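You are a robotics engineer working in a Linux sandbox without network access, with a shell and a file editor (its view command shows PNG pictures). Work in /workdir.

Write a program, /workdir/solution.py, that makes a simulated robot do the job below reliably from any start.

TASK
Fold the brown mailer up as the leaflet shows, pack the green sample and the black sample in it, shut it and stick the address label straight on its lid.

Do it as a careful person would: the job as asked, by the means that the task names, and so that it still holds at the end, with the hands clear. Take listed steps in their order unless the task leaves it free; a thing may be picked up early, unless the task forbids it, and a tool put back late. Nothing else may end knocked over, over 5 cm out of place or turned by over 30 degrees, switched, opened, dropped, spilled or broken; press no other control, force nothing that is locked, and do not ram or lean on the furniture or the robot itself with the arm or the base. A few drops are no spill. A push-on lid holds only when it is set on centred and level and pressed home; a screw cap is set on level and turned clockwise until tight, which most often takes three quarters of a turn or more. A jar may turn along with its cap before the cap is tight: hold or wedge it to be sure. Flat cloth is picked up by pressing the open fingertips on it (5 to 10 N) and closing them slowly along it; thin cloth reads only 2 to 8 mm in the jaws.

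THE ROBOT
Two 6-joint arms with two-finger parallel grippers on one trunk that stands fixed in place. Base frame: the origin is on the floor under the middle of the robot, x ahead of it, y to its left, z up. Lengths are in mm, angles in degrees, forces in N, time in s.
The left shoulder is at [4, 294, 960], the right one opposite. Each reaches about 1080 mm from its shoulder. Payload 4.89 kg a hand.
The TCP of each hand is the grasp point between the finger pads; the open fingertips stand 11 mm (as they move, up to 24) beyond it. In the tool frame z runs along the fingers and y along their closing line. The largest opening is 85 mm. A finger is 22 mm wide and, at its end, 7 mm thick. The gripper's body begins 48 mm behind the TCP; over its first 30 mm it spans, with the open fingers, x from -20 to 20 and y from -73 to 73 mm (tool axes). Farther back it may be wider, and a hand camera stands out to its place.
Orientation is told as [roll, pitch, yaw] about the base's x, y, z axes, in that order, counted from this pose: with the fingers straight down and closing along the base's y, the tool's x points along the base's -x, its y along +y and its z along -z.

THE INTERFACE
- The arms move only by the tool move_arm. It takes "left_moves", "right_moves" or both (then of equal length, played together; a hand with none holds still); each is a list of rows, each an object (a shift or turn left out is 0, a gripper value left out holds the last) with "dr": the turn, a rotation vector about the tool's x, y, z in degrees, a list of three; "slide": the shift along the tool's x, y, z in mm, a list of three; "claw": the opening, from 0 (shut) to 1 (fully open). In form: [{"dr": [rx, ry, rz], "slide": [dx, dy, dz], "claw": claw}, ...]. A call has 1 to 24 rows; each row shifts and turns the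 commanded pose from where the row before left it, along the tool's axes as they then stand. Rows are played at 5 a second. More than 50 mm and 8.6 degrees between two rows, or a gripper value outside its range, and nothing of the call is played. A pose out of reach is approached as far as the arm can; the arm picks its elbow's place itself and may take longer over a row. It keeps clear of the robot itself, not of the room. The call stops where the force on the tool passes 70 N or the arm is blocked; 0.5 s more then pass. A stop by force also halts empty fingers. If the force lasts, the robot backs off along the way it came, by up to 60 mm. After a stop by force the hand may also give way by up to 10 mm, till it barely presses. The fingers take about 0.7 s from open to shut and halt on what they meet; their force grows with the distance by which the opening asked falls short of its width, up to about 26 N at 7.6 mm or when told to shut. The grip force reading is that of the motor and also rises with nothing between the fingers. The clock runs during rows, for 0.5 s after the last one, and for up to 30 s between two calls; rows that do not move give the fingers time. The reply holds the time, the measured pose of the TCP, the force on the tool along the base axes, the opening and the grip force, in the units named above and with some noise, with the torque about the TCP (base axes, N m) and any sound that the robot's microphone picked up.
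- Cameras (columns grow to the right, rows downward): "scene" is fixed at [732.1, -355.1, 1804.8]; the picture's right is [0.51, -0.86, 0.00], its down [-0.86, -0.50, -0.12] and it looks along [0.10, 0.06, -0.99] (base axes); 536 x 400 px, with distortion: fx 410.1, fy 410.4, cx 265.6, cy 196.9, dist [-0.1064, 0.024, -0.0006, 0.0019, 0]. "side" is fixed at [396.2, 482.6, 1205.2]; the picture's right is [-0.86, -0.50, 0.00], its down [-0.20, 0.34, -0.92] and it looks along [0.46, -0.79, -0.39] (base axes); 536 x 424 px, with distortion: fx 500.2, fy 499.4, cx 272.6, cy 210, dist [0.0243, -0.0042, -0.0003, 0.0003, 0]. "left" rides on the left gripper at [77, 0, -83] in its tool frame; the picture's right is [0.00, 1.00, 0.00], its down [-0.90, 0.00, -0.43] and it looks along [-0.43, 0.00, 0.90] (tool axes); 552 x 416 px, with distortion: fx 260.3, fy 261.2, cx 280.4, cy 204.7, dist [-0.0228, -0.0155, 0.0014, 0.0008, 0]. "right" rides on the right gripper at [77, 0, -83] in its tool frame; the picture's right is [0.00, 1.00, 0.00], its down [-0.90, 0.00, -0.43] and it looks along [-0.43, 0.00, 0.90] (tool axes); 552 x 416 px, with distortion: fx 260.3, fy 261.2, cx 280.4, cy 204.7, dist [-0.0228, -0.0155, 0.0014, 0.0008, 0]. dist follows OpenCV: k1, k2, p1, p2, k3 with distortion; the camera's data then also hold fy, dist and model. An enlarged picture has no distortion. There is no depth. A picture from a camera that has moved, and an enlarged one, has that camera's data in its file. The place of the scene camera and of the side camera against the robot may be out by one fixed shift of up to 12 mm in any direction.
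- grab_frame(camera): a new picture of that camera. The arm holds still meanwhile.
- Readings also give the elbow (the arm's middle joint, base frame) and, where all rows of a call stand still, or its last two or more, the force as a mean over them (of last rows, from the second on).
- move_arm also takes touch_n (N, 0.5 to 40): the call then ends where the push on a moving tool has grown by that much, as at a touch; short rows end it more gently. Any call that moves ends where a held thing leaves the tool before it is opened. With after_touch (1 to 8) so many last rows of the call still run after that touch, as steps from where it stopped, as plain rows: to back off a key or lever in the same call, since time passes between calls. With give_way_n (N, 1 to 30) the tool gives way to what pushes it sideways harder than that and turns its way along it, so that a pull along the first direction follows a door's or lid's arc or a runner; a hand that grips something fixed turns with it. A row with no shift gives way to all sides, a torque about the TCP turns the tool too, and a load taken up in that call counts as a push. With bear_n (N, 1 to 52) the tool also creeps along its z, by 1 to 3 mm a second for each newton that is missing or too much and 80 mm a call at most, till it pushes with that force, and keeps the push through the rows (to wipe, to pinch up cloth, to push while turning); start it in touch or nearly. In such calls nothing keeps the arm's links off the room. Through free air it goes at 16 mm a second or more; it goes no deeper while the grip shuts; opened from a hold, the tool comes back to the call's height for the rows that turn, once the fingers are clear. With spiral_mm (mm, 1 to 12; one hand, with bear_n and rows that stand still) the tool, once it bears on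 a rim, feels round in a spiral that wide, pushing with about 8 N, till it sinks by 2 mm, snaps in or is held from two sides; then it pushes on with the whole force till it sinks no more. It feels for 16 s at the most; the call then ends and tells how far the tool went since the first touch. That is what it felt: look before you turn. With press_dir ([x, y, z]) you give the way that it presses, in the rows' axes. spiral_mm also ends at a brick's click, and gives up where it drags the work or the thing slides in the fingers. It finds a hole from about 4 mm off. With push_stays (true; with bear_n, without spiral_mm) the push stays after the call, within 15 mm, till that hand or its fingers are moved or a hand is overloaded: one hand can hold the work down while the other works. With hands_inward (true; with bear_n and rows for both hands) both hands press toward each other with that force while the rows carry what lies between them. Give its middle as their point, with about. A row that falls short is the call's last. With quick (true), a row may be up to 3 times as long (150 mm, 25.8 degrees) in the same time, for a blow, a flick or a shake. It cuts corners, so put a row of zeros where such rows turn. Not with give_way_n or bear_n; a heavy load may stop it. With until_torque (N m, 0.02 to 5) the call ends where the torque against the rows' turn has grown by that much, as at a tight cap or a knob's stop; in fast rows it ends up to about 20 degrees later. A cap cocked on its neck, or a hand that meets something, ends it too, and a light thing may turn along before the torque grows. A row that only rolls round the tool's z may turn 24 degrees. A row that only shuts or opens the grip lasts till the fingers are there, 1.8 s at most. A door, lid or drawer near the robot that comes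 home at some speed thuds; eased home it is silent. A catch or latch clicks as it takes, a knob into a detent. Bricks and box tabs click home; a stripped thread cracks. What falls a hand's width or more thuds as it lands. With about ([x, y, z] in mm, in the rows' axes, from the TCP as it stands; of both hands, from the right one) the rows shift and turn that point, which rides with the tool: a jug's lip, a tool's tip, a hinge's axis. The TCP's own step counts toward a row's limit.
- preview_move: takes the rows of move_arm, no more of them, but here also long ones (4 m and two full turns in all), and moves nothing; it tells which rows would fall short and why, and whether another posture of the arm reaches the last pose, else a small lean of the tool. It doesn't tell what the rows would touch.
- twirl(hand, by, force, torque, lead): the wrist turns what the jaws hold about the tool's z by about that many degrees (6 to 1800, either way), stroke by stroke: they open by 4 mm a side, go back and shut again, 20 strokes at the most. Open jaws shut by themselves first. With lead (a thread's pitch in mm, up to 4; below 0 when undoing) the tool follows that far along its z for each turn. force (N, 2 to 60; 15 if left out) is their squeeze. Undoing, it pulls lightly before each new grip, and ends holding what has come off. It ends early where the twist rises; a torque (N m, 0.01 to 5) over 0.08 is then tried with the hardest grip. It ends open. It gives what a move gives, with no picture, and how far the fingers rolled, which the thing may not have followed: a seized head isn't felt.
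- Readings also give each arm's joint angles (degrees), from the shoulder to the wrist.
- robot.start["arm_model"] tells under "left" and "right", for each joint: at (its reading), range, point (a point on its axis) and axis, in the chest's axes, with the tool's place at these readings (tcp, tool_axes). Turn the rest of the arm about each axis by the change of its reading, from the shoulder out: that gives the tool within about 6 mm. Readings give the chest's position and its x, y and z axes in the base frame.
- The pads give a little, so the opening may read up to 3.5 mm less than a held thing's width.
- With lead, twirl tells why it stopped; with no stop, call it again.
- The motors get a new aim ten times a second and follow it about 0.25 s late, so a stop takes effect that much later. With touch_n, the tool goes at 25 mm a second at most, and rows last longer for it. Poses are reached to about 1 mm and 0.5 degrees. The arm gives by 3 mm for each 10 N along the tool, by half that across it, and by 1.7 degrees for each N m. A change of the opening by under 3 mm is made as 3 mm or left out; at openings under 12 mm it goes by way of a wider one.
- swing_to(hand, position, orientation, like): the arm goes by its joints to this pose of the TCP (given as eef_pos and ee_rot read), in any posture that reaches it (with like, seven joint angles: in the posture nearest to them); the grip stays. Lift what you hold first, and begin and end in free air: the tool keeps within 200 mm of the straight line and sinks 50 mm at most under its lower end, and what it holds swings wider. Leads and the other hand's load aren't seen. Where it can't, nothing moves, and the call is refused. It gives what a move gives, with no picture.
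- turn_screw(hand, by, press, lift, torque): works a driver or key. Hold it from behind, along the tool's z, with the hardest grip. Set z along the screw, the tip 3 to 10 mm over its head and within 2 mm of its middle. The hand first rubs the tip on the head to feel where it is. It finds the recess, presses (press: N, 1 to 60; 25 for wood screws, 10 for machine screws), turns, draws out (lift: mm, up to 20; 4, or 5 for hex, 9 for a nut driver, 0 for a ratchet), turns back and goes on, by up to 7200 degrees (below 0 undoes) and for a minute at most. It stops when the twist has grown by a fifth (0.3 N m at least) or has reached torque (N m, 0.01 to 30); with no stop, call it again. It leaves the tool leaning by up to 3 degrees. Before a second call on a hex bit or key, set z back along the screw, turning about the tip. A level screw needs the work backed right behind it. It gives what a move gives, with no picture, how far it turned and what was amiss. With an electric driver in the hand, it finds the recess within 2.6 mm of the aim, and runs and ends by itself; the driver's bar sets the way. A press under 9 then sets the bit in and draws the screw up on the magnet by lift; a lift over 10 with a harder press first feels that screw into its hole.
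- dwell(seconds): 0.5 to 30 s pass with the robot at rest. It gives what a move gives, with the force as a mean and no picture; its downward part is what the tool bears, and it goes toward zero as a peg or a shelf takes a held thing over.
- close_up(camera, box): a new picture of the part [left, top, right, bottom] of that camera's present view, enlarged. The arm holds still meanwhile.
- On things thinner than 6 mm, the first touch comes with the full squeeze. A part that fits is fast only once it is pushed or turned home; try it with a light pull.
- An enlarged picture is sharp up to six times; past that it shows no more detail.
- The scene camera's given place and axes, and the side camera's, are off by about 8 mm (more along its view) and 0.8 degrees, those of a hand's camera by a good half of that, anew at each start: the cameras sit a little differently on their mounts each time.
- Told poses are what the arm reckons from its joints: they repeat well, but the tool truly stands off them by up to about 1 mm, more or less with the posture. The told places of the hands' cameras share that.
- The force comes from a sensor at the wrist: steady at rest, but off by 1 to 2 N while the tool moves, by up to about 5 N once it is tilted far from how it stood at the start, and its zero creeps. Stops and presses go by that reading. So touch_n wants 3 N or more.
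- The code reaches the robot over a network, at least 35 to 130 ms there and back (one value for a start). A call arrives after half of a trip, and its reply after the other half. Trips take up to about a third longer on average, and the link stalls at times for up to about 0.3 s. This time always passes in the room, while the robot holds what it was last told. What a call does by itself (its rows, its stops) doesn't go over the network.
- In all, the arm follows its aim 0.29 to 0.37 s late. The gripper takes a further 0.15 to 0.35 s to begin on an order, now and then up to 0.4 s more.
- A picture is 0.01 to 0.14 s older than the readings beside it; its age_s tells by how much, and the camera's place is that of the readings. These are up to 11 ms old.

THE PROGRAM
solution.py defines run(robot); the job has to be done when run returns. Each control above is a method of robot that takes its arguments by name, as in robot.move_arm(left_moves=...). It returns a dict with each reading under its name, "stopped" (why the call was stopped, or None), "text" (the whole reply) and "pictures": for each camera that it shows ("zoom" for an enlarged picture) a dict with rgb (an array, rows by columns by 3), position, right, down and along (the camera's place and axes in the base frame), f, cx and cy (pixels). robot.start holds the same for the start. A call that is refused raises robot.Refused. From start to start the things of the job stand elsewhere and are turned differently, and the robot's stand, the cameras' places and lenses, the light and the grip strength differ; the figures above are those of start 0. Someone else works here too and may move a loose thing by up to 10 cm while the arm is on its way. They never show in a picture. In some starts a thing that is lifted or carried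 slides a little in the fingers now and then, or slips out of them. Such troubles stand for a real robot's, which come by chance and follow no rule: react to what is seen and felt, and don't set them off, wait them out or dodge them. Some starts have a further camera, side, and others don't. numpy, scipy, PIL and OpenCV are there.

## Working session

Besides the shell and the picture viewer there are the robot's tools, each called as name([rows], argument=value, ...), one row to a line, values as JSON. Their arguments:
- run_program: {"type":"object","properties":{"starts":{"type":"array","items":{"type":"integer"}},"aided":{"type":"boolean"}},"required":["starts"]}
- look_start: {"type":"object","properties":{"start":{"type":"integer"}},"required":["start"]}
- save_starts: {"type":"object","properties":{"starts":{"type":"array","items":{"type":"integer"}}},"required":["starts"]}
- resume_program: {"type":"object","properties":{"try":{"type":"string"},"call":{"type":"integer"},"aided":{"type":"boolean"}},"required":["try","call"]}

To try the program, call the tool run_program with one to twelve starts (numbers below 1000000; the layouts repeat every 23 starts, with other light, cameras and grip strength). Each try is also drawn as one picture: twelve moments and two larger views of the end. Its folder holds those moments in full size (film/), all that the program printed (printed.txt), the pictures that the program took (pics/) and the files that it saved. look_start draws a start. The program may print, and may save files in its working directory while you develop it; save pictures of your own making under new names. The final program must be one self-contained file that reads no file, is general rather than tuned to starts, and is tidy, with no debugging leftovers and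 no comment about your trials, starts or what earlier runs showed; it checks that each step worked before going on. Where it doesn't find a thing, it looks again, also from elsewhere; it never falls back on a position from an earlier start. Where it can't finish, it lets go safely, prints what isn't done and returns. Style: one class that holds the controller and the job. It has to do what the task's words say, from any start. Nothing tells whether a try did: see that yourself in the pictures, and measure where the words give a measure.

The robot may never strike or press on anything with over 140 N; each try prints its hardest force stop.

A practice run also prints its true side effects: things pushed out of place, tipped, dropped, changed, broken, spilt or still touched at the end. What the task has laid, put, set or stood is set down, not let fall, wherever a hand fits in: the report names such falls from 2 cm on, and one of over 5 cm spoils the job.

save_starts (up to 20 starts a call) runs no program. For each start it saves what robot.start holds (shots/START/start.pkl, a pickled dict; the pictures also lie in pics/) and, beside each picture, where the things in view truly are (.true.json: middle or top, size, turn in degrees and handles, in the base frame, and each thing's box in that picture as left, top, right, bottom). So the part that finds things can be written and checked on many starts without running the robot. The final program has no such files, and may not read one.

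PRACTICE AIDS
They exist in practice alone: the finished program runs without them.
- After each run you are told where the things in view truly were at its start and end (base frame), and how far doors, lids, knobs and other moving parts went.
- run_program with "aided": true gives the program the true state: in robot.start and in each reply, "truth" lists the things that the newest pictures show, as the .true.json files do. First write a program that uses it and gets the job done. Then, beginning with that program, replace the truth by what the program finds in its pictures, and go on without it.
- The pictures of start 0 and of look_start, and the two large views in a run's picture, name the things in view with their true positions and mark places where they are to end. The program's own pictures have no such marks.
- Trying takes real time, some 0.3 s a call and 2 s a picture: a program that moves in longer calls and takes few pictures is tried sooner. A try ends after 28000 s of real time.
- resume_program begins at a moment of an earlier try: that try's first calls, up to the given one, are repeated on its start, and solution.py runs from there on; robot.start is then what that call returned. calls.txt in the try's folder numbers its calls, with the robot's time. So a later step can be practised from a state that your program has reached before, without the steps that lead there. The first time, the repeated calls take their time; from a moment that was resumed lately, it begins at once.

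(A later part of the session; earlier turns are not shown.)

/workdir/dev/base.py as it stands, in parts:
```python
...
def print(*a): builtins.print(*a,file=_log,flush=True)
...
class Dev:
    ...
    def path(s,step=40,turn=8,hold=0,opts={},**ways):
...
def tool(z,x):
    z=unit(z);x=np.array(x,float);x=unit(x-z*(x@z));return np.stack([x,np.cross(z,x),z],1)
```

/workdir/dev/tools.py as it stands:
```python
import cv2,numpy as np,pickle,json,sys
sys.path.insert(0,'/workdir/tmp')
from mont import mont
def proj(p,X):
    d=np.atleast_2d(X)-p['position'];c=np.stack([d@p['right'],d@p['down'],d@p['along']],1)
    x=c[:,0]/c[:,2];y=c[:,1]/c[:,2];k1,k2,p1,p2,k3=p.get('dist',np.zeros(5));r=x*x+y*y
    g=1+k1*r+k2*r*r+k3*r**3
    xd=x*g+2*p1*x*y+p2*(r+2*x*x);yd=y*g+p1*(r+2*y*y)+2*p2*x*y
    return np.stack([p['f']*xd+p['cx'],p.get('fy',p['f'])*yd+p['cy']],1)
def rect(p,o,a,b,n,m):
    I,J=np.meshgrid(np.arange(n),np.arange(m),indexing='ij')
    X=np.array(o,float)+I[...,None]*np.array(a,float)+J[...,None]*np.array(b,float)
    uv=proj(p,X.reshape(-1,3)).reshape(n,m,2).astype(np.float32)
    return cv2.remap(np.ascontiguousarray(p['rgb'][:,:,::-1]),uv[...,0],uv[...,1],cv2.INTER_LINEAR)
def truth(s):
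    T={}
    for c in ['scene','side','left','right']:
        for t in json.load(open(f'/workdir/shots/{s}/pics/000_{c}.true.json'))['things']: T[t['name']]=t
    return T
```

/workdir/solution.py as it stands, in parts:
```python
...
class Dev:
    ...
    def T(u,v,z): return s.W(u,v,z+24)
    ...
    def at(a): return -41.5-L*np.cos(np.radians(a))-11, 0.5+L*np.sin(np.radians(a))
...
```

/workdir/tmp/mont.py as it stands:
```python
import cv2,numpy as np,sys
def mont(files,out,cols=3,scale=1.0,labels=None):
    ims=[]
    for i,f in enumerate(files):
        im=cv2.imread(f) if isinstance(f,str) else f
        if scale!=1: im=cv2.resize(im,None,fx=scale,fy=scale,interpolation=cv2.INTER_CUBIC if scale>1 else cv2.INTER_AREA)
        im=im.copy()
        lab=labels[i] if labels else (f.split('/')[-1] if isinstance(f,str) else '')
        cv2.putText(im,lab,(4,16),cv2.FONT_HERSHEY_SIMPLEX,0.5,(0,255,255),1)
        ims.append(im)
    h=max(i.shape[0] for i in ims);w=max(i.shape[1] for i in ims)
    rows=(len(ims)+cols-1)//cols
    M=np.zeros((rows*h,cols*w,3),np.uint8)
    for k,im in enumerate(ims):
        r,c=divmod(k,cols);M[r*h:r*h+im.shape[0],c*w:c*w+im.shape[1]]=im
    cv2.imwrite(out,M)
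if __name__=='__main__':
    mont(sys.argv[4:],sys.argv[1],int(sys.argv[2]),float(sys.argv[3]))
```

View /workdir/tmp/a.png

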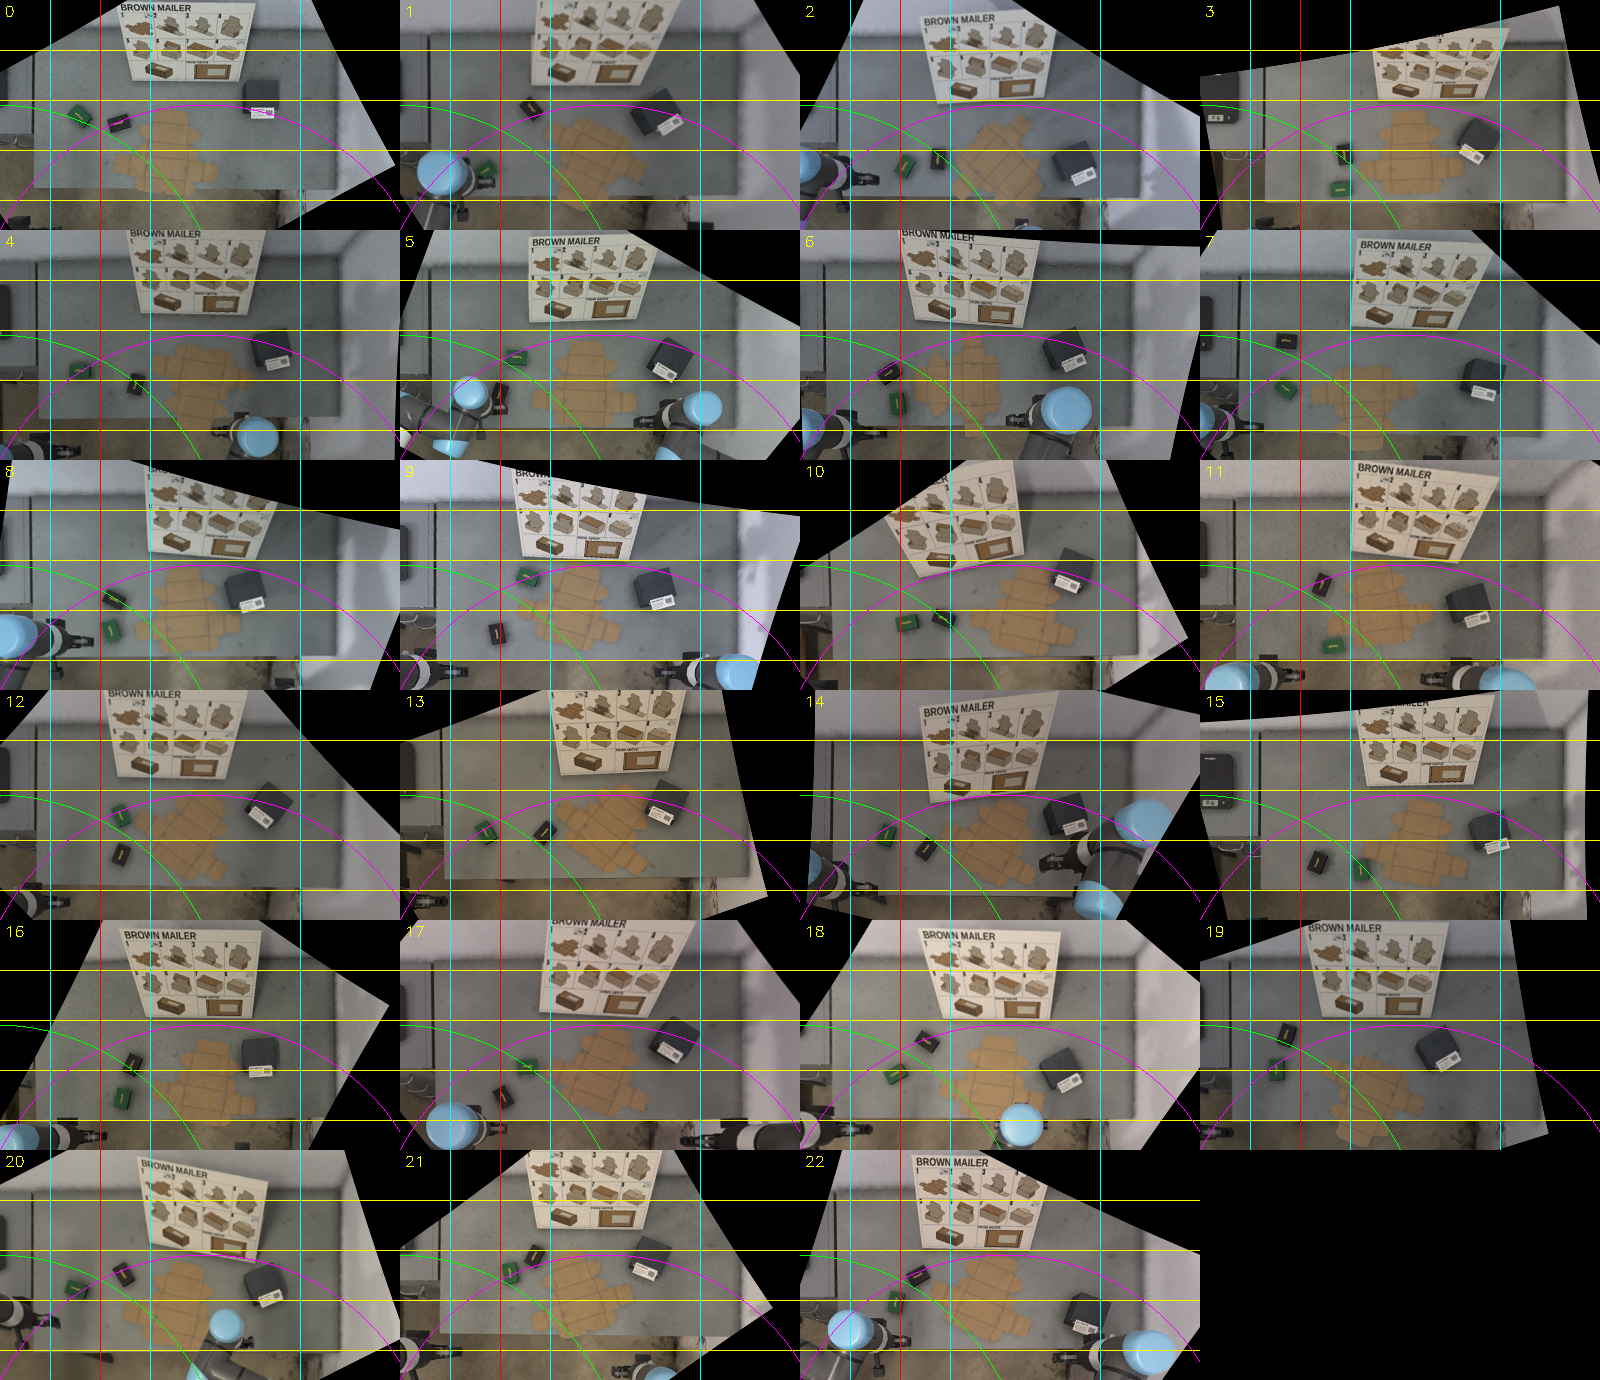

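View /workdir/runs/009_start11/film.png

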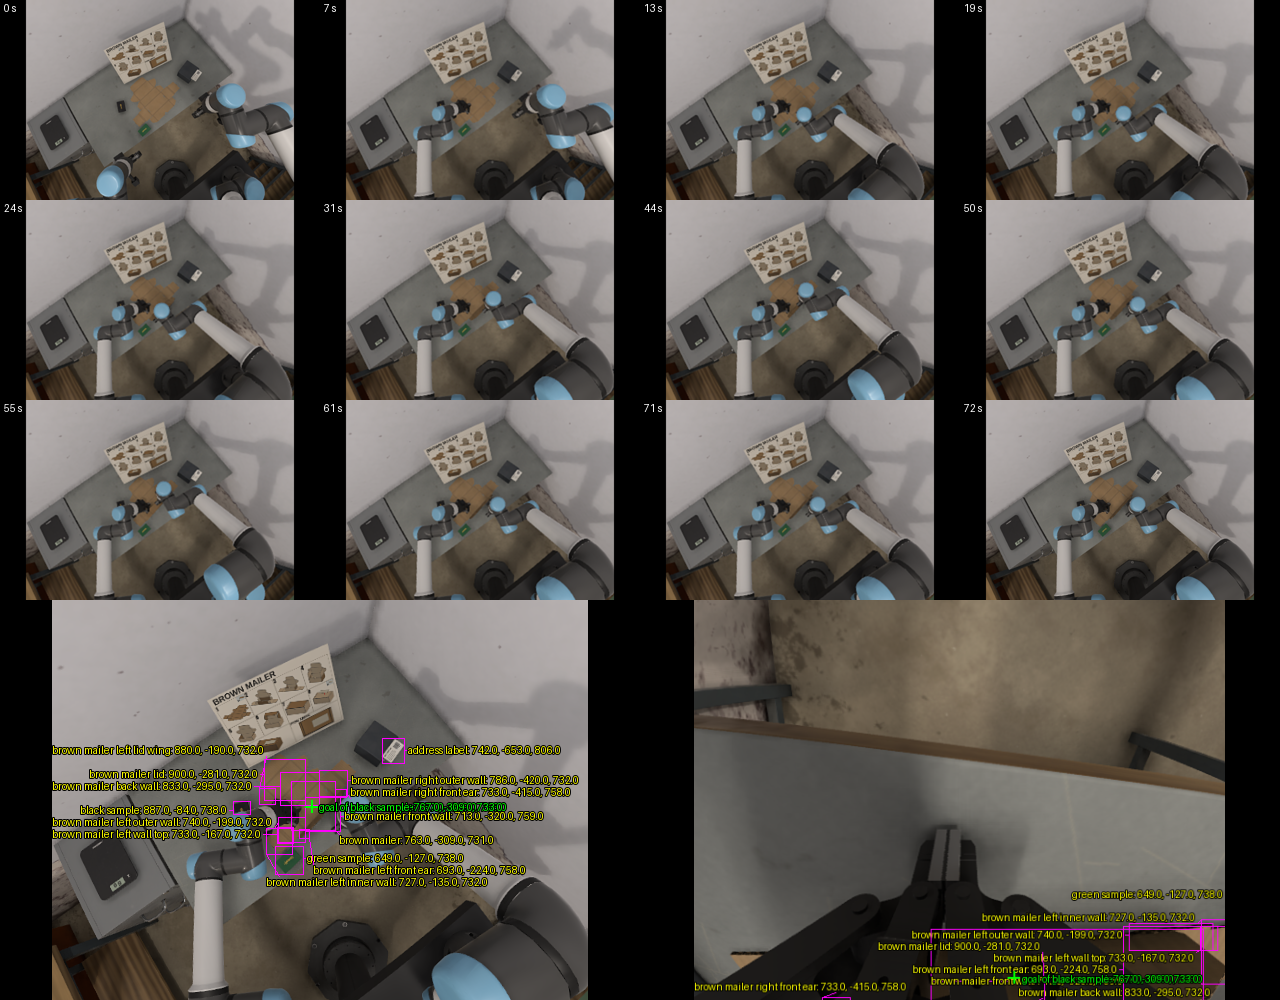

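```bash
cd /workdir
cat >> dev/base.py <<'E'
class Arm:
    def __init__(s,m,chest):
        keep=[0,1,3,4,5,6]
        s.at=np.array(m['at'])[keep];s.lim=np.array(m['range'])[keep];s.pt=np.array(m['point'])[keep]+chest;s.ax=np.array(m['axis'])[keep]
        s.ax/=np.linalg.norm(s.ax,axis=1)[:,None];s.tcp=np.array(m['tcp'])+chest;s.R=np.array(m['tool_axes']).T
    def fk(s,q):
        R=np.eye(3);t=np.zeros(3);P=[];A=[]
        for a,p,d in zip(s.ax,s.pt,np.radians(q-s.at)):
            P.append(R@p+t);A.append(R@a)
            K=np.array([[0,-a[2],a[1]],[a[2],0,-a[0]],[-a[1],a[0],0]]);Q=np.eye(3)+np.sin(d)*K+(1-np.cos(d))*K@K
            t=t+R@(p-Q@p);R=R@Q
        return R@s.tcp+t,R@s.R,np.array(P),np.array(A)
    def ik(s,p,R,q):
        q=np.array(q,float)
        for i in range(60):
            x,Q,P,A=s.fk(q);e=np.r_[p-x,200*cv2.Rodrigues(R@Q.T)[0].ravel()]
            if np.linalg.norm(e)<.3: return q,0.
            J=np.r_[np.cross(A,x-P).T,200*A.T];d=np.linalg.solve(J.T@J+100*np.eye(6),J.T@e)
            q+=np.degrees(d*min(1,.3/np.abs(d).max()))
        return q,np.linalg.norm(e)
E
cat > dev/k1.py <<'E'
import os;os.chdir('/tmp')
exec(open('/workdir/dev/base.py').read());print=builtins.print
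d=pickle.load(open('/workdir/shots/19/start.pkl','rb'))
A={h:Arm(d['arm_model'][h],np.array(d['chest position'])) for h in('left','right')}
def t(h,tip,z,x,name):
    a=A[h];R=tool(z,x);p=np.array(tip)-24*R[:,2];q=a.at.copy();p0,R0=a.fk(q)[:2]
    rv=Rot.from_matrix(R0.T@R).as_rotvec()
    for k in np.linspace(0,1,12): q,e=a.ik(p0+(p-p0)*k,R0@Rot.from_rotvec(rv*k).as_matrix(),q)
    P=a.fk(q)[2]
    print(name,h,q,'err %.0f'%e,'OUT' if ((q<a.lim[:,0])|(q>a.lim[:,1])).any() else '','w1',P[3].round(),'w2',P[4].round())
for e in (590,660):
    t('right',[e-15,-130,720],[1,0,0],[0,0,-1],'under')
    t('right',[e-15,-130,720],[1,0.5,0],[0,0,-1],'under yaw')
    t('left',[e+105,-75,733],[0,-.85,-.53],[0,-.53,.85],'hold58 camup')
    t('left',[e+75,-75,733],[0,-.7,-.7],[-1,0,0],'hold45')
    t('right',[e+75,-225,733],[0,.7,-.7],[-1,0,0],'hold45')
    t('left',[e+75,60,733],[0,-.7,-.7],[-1,0,0],'chain45')
    t('right',[e+75,-360,733],[0,.7,-.7],[-1,0,0],'chain45')
    t('left',[e+115,-100,835],[0,-1,-.2],[0,0,1],'wing')
    t('right',[e+115,-200,835],[0,1,-.2],[0,0,1],'wing')
E
python3 dev/k1.py
```

```text
under right [ 28.9  83.7 105.8 279.5 118.9   0. ] err 0 OUT w1 [ 370. -241.  620.] w2 [ 309. -130.  620.]
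under yaw right [  7.4  85.9 113.1 289.   70.8   0. ] err 0 OUT w1 [ 353. -375.  620.] w2 [ 337. -249.  620.]
hold58 camup left [ 11.8  60.1  87.  165.2  33.8 111.5] err 0  w1 [628. 295. 843.] w2 [602. 170. 843.]
hold45 left [ 15.5  53.2  91.2 159.4  47.   21.4] err 0  w1 [606. 261. 895.] w2 [572. 139. 895.]
hold45 right [-12.1  42.2 106.  136.3  46.3 -16.9] err 0  w1 [ 543. -517.  942.] w2 [ 569. -393.  942.]
chain45 left [  3.6  47.  101.7 152.2  45.1   5. ] err 0  w1 [573. 381. 915.] w2 [565. 254. 915.]
chain45 right [-24.5  41.6 102.7 121.8  49.9 -32.8] err 0  w1 [ 528. -625.  959.] w2 [ 581. -510.  959.]
wing left [ 10.8  64.9  80.3 188.1  15.6 134.1] err 0  w1 [657. 299. 819.] w2 [633. 175. 819.]
wing right [-15.6  46.1  91.1  83.8  19.2  35.1] err 0  w1 [ 613. -567.  967.] w2 [ 648. -445.  967.]
under right [ 24.2  83.   98.8 271.8 114.2   0. ] err 0  w1 [ 431. -246.  620.] w2 [ 379. -130.  620.]
under yaw right [  6.   83.6 105.2 278.7  69.4   0. ] err 0 OUT w1 [ 420. -375.  620.] w2 [ 407. -249.  620.]
hold58 camup left [ 10.7  65.2  73.1 154.8  33.5 109.6] err 0  w1 [694. 293. 845.] w2 [671. 169. 845.]
hold45 left [ 14.   58.5  78.1 150.2  46.7  19.5] err 0  w1 [671. 260. 898.] w2 [641. 137. 898.]
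hold45 right [-10.9  48.1  92.9 130.3  46.  -15.2] err 0  w1 [ 615. -519.  940.] w2 [ 638. -395.  940.]
chain45 left [  3.2  52.3  88.6 144.1  45.1   4.5] err 0  w1 [642. 380. 916.] w2 [635. 254. 916.]
chain45 right [-22.   47.9  89.6 117.   49.  -29.7] err 0  w1 [ 601. -631.  956.] w2 [ 648. -513.  956.]
wing left [  9.8  70.1  65.8 176.2  14.9 131.2] err 0  w1 [721. 299. 823.] w2 [700. 174. 823.]
wing right [-14.1  53.   76.9  79.3  18.   38. ] err 0  w1 [ 683. -569.  964.] w2 [ 713. -446.  964.]
```

```bash
cd /workdir; python3 - <<'E'
import sys;sys.path.insert(0,'/workdir/dev')
from tools import *
a=np.radians(-92.0);U=np.array([np.cos(a),np.sin(a),0]);V=np.array([-np.sin(a),np.cos(a),0]);o=np.array([706,-347,732.9])
k=3
p=pickle.load(open('runs/004_start5/top.pkl','rb'))
im=rect(p,o-220*U+245*V,-V/k,U/k,355*k,440*k)
for n in ['z2','z3','z0','z1']:
    p=pickle.load(open(f'runs/004_start5/{n}.pkl','rb'))
    z=rect(p,o-220*U+245*V,-V/k,U/k,355*k,440*k);m=cv2.erode((z.sum(2)>0).astype(np.uint8),np.ones((5,5)))>0
    m&=z.astype(int).sum(2)>200
    im[m]=z[m]
for u in range(-220,221,20):
    cv2.line(im,((u+220)*k,0),((u+220)*k,2000),(255,0,0) if u%100 else (0,0,255),1);cv2.putText(im,str(u),((u+220)*k+2,12),0,.4,(0,255,255))
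for v in range(-100,241,20):
    cv2.line(im,(0,(245-v)*k),(2000,(245-v)*k),(255,0,0) if v%100 else (0,0,255),1);cv2.putText(im,str(v),(2,(245-v)*k-2),0,.4,(0,255,255))
cv2.imwrite('tmp/a.png',im)
E
```

```text
(no output)
```

View /workdir/tmp/a.png

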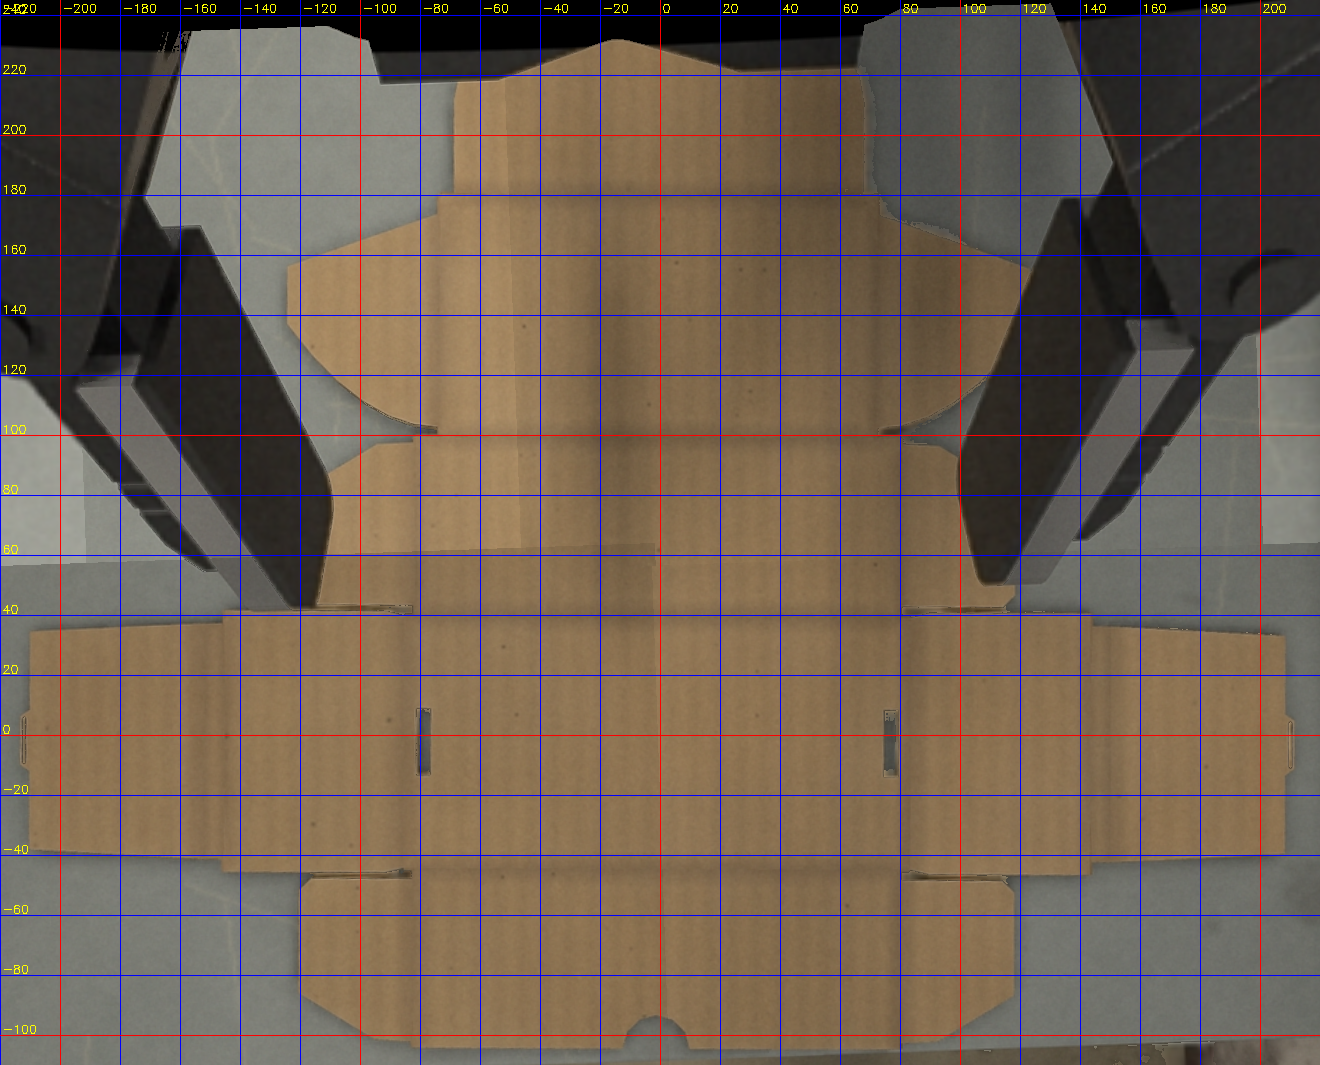

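```bash
cd /workdir && ls -la . dev tmp runs && cat dev/base.py && cat dev/e2.py
```

```text
.:
total 44
drwxr-xr-x  8 agent agent 4096 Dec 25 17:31 .
drwxr-xr-x 22 root  root  4096 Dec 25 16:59 ..
drwxr-xr-x  2 agent agent 4096 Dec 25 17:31 dev
drwxr-xr-x  2 agent agent 4096 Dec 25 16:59 pics
drwxr-xr-x  9 agent agent 4096 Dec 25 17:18 runs
drwxr-xr-x 25 agent agent 4096 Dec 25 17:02 shots
-rw-r--r--  1 agent agent 7297 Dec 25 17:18 solution.py
drwxr-xr-x  3 agent agent 4096 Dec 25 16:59 start0
drwxr-xr-x  2 agent agent 4096 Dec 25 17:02 tmp

dev:
total 32
drwxr-xr-x 2 agent agent 4096 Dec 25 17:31 .
drwxr-xr-x 8 agent agent 4096 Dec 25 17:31 ..
-rw-r--r-- 1 agent agent 6376 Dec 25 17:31 base.py
-rw-r--r-- 1 agent agent 1420 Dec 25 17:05 e1.py
-rw-r--r-- 1 agent agent 1983 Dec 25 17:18 e2.py
-rw-r--r-- 1 agent agent 1176 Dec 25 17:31 k1.py
-rw-r--r-- 1 agent agent  971 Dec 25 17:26 tools.py

runs:
total 36
drwxr-xr-x 9 agent agent 4096 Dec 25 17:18 .
drwxr-xr-x 8 agent agent 4096 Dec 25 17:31 ..
drwxr-xr-x 4 agent agent 4096 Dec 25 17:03 003_start4
drwxr-xr-x 4 agent agent 4096 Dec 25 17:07 004_start5
drwxr-xr-x 4 agent agent 4096 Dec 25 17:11 005_start11
drwxr-xr-x 4 agent agent 4096 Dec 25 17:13 006_start11
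drwxr-xr-x 4 agent agent 4096 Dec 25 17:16 007_start11
drwxr-xr-x 4 agent agent 4096 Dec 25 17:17 008_start11
drwxr-xr-x 4 agent agent 4096 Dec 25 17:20 009_start11

tmp:
total 2644
drwxr-xr-x 2 agent agent    4096 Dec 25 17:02 .
drwxr-xr-x 8 agent agent    4096 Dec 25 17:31 ..
-rw-r--r-- 1 agent agent 1456610 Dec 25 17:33 a.png
-rw-r--r-- 1 agent agent 1234653 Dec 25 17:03 b.png
-rw-r--r-- 1 agent agent     870 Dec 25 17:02 mont.py
import numpy as np, cv2, pickle, time
from scipy.spatial.transform import Rotation as Rot
np.set_printoptions(precision=1,suppress=True,linewidth=200)
import builtins
_log=open('log.txt','w')
def print(*a): builtins.print(*a,file=_log,flush=True)
DOWN=np.diag([-1.,1.,-1.])
def rot(axis,deg):
    a=np.array({'x':[1,0,0],'y':[0,1,0],'z':[0,0,1]}[axis] if isinstance(axis,str) else axis,float)
    return Rot.from_rotvec(a/np.linalg.norm(a)*np.radians(deg)).as_matrix()
def tip_len(opening):
    s=(opening/2-5.7)/57.5
    return 11+57.5*(np.sqrt(1-s*s)-0.768)
class Dev:
    def __init__(s,robot):
        s.r=robot;s.last=robot.start;s.truth={};s.cmd={};s.claw={};s.n=0;s.log=[]
        s.take(robot.start)
        for h in('left','right'): s.cmd[h]=s.pose(h);s.claw[h]=min(1,max(0,s.last[h+'_opening']/85))
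    def take(s,rep):
        if 'left_eef_pos' in rep: s.last=rep
        if rep.get('truth'):
            t=rep['truth']; t=t['things'] if isinstance(t,dict) else t
            s.seen={x['name'].replace('brown mailer ','') :x for x in t}
            s.truth.update(s.seen)
        return rep
    def pose(s,h):
        return np.array(s.last[h+'_eef_pos'],float),Rot.from_euler('xyz',s.last[h+'_ee_rot'],degrees=True).as_matrix()@DOWN
    def force(s,h): return np.array(s.last[h+'_ft_force'])
    def path(s,step=40,turn=8,hold=0,opts={},**ways):
        n=len(next(iter(ways.values())))
        rows={h:[] for h in ways};cur={h:s.cmd[h] for h in ways};poses={h:[] for h in ways}
        for i in range(n):
            k=1
            for h,w in ways.items():
                p,R=cur[h];q,Q=w[i][:2]
                k=max(k,int(np.ceil(np.linalg.norm(q-p)/step-1e-6)),int(np.ceil(np.degrees(Rot.from_matrix(R.T@Q).magnitude())/turn-1e-6)))
            for h,w in ways.items():
                p,R=cur[h];q,Q=w[i][:2];q=np.array(q,float);rv=Rot.from_matrix(R.T@Q).as_rotvec()/k;d=(q-p)/k
                c0=s.claw[h];c1=w[i][2]/85 if len(w[i])>2 and w[i][2] is not None else c0
                for j in range(k):
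                    row={'dr':np.degrees(rv).tolist(),'slide':(R.T@d).tolist()}
                    if c1!=c0: row['claw']=float(np.clip(c0+(c1-c0)*(j+1)/k,0,1))
                    rows[h].append(row);R=R@Rot.from_rotvec(rv).as_matrix();p=p+d;poses[h].append((p,R))
                s.claw[h]=c1;cur[h]=(p,R)
        for h in ways:
            rows[h]+=[{'dr':[0,0,0],'slide':[0,0,0]}]*hold;poses[h]+=[cur[h]]*hold
        N=len(next(iter(rows.values())))
        for a in range(0,N,24):
            rep=s.take(s.r.move_arm(**{h+'_moves':rows[h][a:a+24] for h in ways},**opts));s.n+=1
            for h in ways: s.cmd[h]=poses[h][min(a+23,N-1)]
            if rep['stopped'] or opts:
                for h in ways: s.cmd[h]=s.pose(h)
            if rep['stopped']:
                print('  stopped:',rep['stopped'][:90]);return rep
        return rep
    def go(s,h,p,R=None,o=None,step=40,turn=8,hold=0,**opts):
        return s.path(step=step,turn=turn,hold=hold,opts=opts,**{h:[(np.array(p,float),s.cmd[h][1] if R is None else R,o)]})
    def by(s,h,d,**k): return s.go(h,s.cmd[h][0]+np.array(d,float),**k)
    def grip(s,h,o):
        s.claw[h]=o/85
        return s.take(s.r.move_arm(**{h+'_moves':[{'claw':o/85}]}))
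    def st(s,h,tag=''):
        p,R=s.pose(h);print(tag,'t',s.last['t'],h,p,'err',p-s.cmd[h][0],'F',s.force(h),'M',np.array(s.last[h+'_moment'])*1000,'o',s.last[h+'_opening'])
    def pic(s,cam,name=None):
        p=s.take(s.r.grab_frame(camera=cam))['pictures'][cam]
        if name: s.save(p,name)
        return p
    def save(s,p,name):
        cv2.imwrite(name+'.png',p['rgb'][:,:,::-1]);pickle.dump(p,open(name+'.pkl','wb'))
    def proj(s,p,X):
        d=np.atleast_2d(X)-p['position'];c=np.stack([d@p['right'],d@p['down'],d@p['along']],1)
        K=np.array([[p['f'],0,p['cx']],[0,p.get('fy',p['f']),p['cy']],[0,0,1]])
        return cv2.projectPoints(c,np.zeros(3),np.zeros(3),K,np.array(p.get('dist',np.zeros(5)),float))[0][:,0]
    def zoom(s,cam,X,size,name=None):
        p=s.r.start['pictures'].get(cam) if cam in('scene','side') else None
        if p is None:
            if not hasattr(s,'fixed'): s.fixed={}
            if cam in s.fixed: p=s.fixed[cam]
            else:
                p=s.pic(cam)
                if cam in('scene','side'): s.fixed[cam]=p
        c=s.proj(p,np.array(X,float))[0];r=size/2*p['f']/((np.array(X)-p['position'])@p['along'])
        H,W=p['rgb'].shape[:2]
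        box=[int(max(0,c[0]-r)),int(max(0,c[1]-r*.75)),int(min(W-1,c[0]+r)),int(min(H-1,c[1]+r*.75))]
        z=s.take(s.r.close_up(camera=cam,box=box))['pictures']['zoom']
        if name: s.save(z,name)
        return z
    def frame(s):
        m=s.truth['brown mailer'];s.o=np.array([m['centre'][0],m['centre'][1],730.]);s.M=rot('z',m['yaw'])
    def W(s,u,v,z): return s.o+s.M@np.array([u,v,z],float)
    def angles(s,tag=''):
        m=s.truth['brown mailer']
        print(tag,'mailer',m['centre'],m['yaw'],m.get('tilt'),{''.join(w[0] for w in k.split()).upper()+('t' if k.endswith('top') else ''):v['now'] for k,v in sorted(s.seen.items()) if 'now' in v and abs(v['now'])>.5},len(s.seen))
def unit(v): v=np.array(v,float);return v/np.linalg.norm(v)
def tool(z,x):
    z=unit(z);x=np.array(x,float);x=unit(x-z*(x@z));return np.stack([x,np.cross(z,x),z],1)
class Arm:
    def __init__(s,m,chest):
        keep=[0,1,3,4,5,6]
        s.at=np.array(m['at'])[keep];s.lim=np.array(m['range'])[keep];s.pt=np.array(m['point'])[keep]+chest;s.ax=np.array(m['axis'])[keep]
        s.ax/=np.linalg.norm(s.ax,axis=1)[:,None];s.tcp=np.array(m['tcp'])+chest;s.R=np.array(m['tool_axes']).T
    def fk(s,q):
        R=np.eye(3);t=np.zeros(3);P=[];A=[]
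        for a,p,d in zip(s.ax,s.pt,np.radians(q-s.at)):
            P.append(R@p+t);A.append(R@a)
            K=np.array([[0,-a[2],a[1]],[a[2],0,-a[0]],[-a[1],a[0],0]]);Q=np.eye(3)+np.sin(d)*K+(1-np.cos(d))*K@K
            t=t+R@(p-Q@p);R=R@Q
        return R@s.tcp+t,R@s.R,np.array(P),np.array(A)
    def ik(s,p,R,q):
        q=np.array(q,float)
        for i in range(60):
            x,Q,P,A=s.fk(q);e=np.r_[p-x,200*cv2.Rodrigues(R@Q.T)[0].ravel()]
            if np.linalg.norm(e)<.3: return q,0.
            J=np.r_[np.cross(A,x-P).T,200*A.T];d=np.linalg.solve(J.T@J+100*np.eye(6),J.T@e)
            q+=np.degrees(d*min(1,.3/np.abs(d).max()))
        return q,np.linalg.norm(e)
def run(robot):
    s=Dev(robot);s.frame();M=s.M
    RL=M@tool([np.sin(np.radians(35)),-0.15,-np.cos(np.radians(35))],[-1,0,0])
    def tipL(u,v,z): return s.W(u,v,z)-RL[:,2]*24
    s.go('left',tipL(-40,25,60),RL,o=0)
    s.go('left',tipL(-40,25,16))
    s.go('left',tipL(-40,25,-17),step=5,hold=2);s.st('left')
    RR=M@tool([0,0,-1],[0,-1,0])
    def T(u,v,z): return s.W(u,v,z+24)
    U=-45
    s.go('right',T(U,-116,40),RR,o=0)
    s.go('right',T(U,-116,-0.5),RR,hold=1);s.st('right')
    s.go('right',T(U,-105,-0.5),hold=2);s.st('right')
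    L=59
    def at(a): return -41.5-L*np.cos(np.radians(a))-11, 0.5+L*np.sin(np.radians(a))
    for a in (4,10,15,22,30):
        s.path(step=2,hold=1,right=[(T(U,at(a)[0]+6.5*np.cos(np.radians(a)),at(a)[1]-1-6.5*np.sin(np.radians(a))),RR)]);s.st('right','lift');s.angles()
    for a in (40,50):
        s.path(step=2,hold=1,right=[(T(U,at(a)[0]+6.5*np.cos(np.radians(a)),at(a)[1]-1-6.5*np.sin(np.radians(a))),RR)]);s.st('right','lift');s.angles()
    s.go('right',T(U,-125,30),step=15);s.angles('free')
    U=40
    s.go('right',T(U,-120,2),step=15);s.angles()
    s.go('right',T(U,-100,3),step=5);s.angles()
    for a in (60,90,120,145):
        r=np.radians(min(a,90))
        if a==60: way=[(T(U,-41.5-11-59*np.cos(r)-1.3,30),RR)]
        elif a==90: way=[(T(U,-112,3),RR),(T(U,-90,10),RR),(T(U,-41.5-11-1.5,30),RR)]
        else:
            way=[(T(U,-112,3),RR),(T(U,-85,15),RR),(T(U,-54,45),RR)]+[(T(U,-41.5-11-47*np.cos(np.radians(b))-1.5*np.sin(np.radians(b)),1.5+47*np.sin(np.radians(b))-1.5*np.cos(np.radians(b))),RR) for b in range(100,a+1,5)]
        s.path(step=10,right=way,hold=4);s.st('right',str(a));s.angles('held')
        if s.truth['front wall']['now']<20: return
        if a==120: s.pic('right','h%d'%a)
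        if a>90: s.path(step=10,right=way[::-1][1:-2])
        s.go('right',T(U,-118,8),step=10,hold=4);s.st('right');s.angles('free')
    s.take(robot.dwell(seconds=10));s.pic('right','end');s.angles('later')
```

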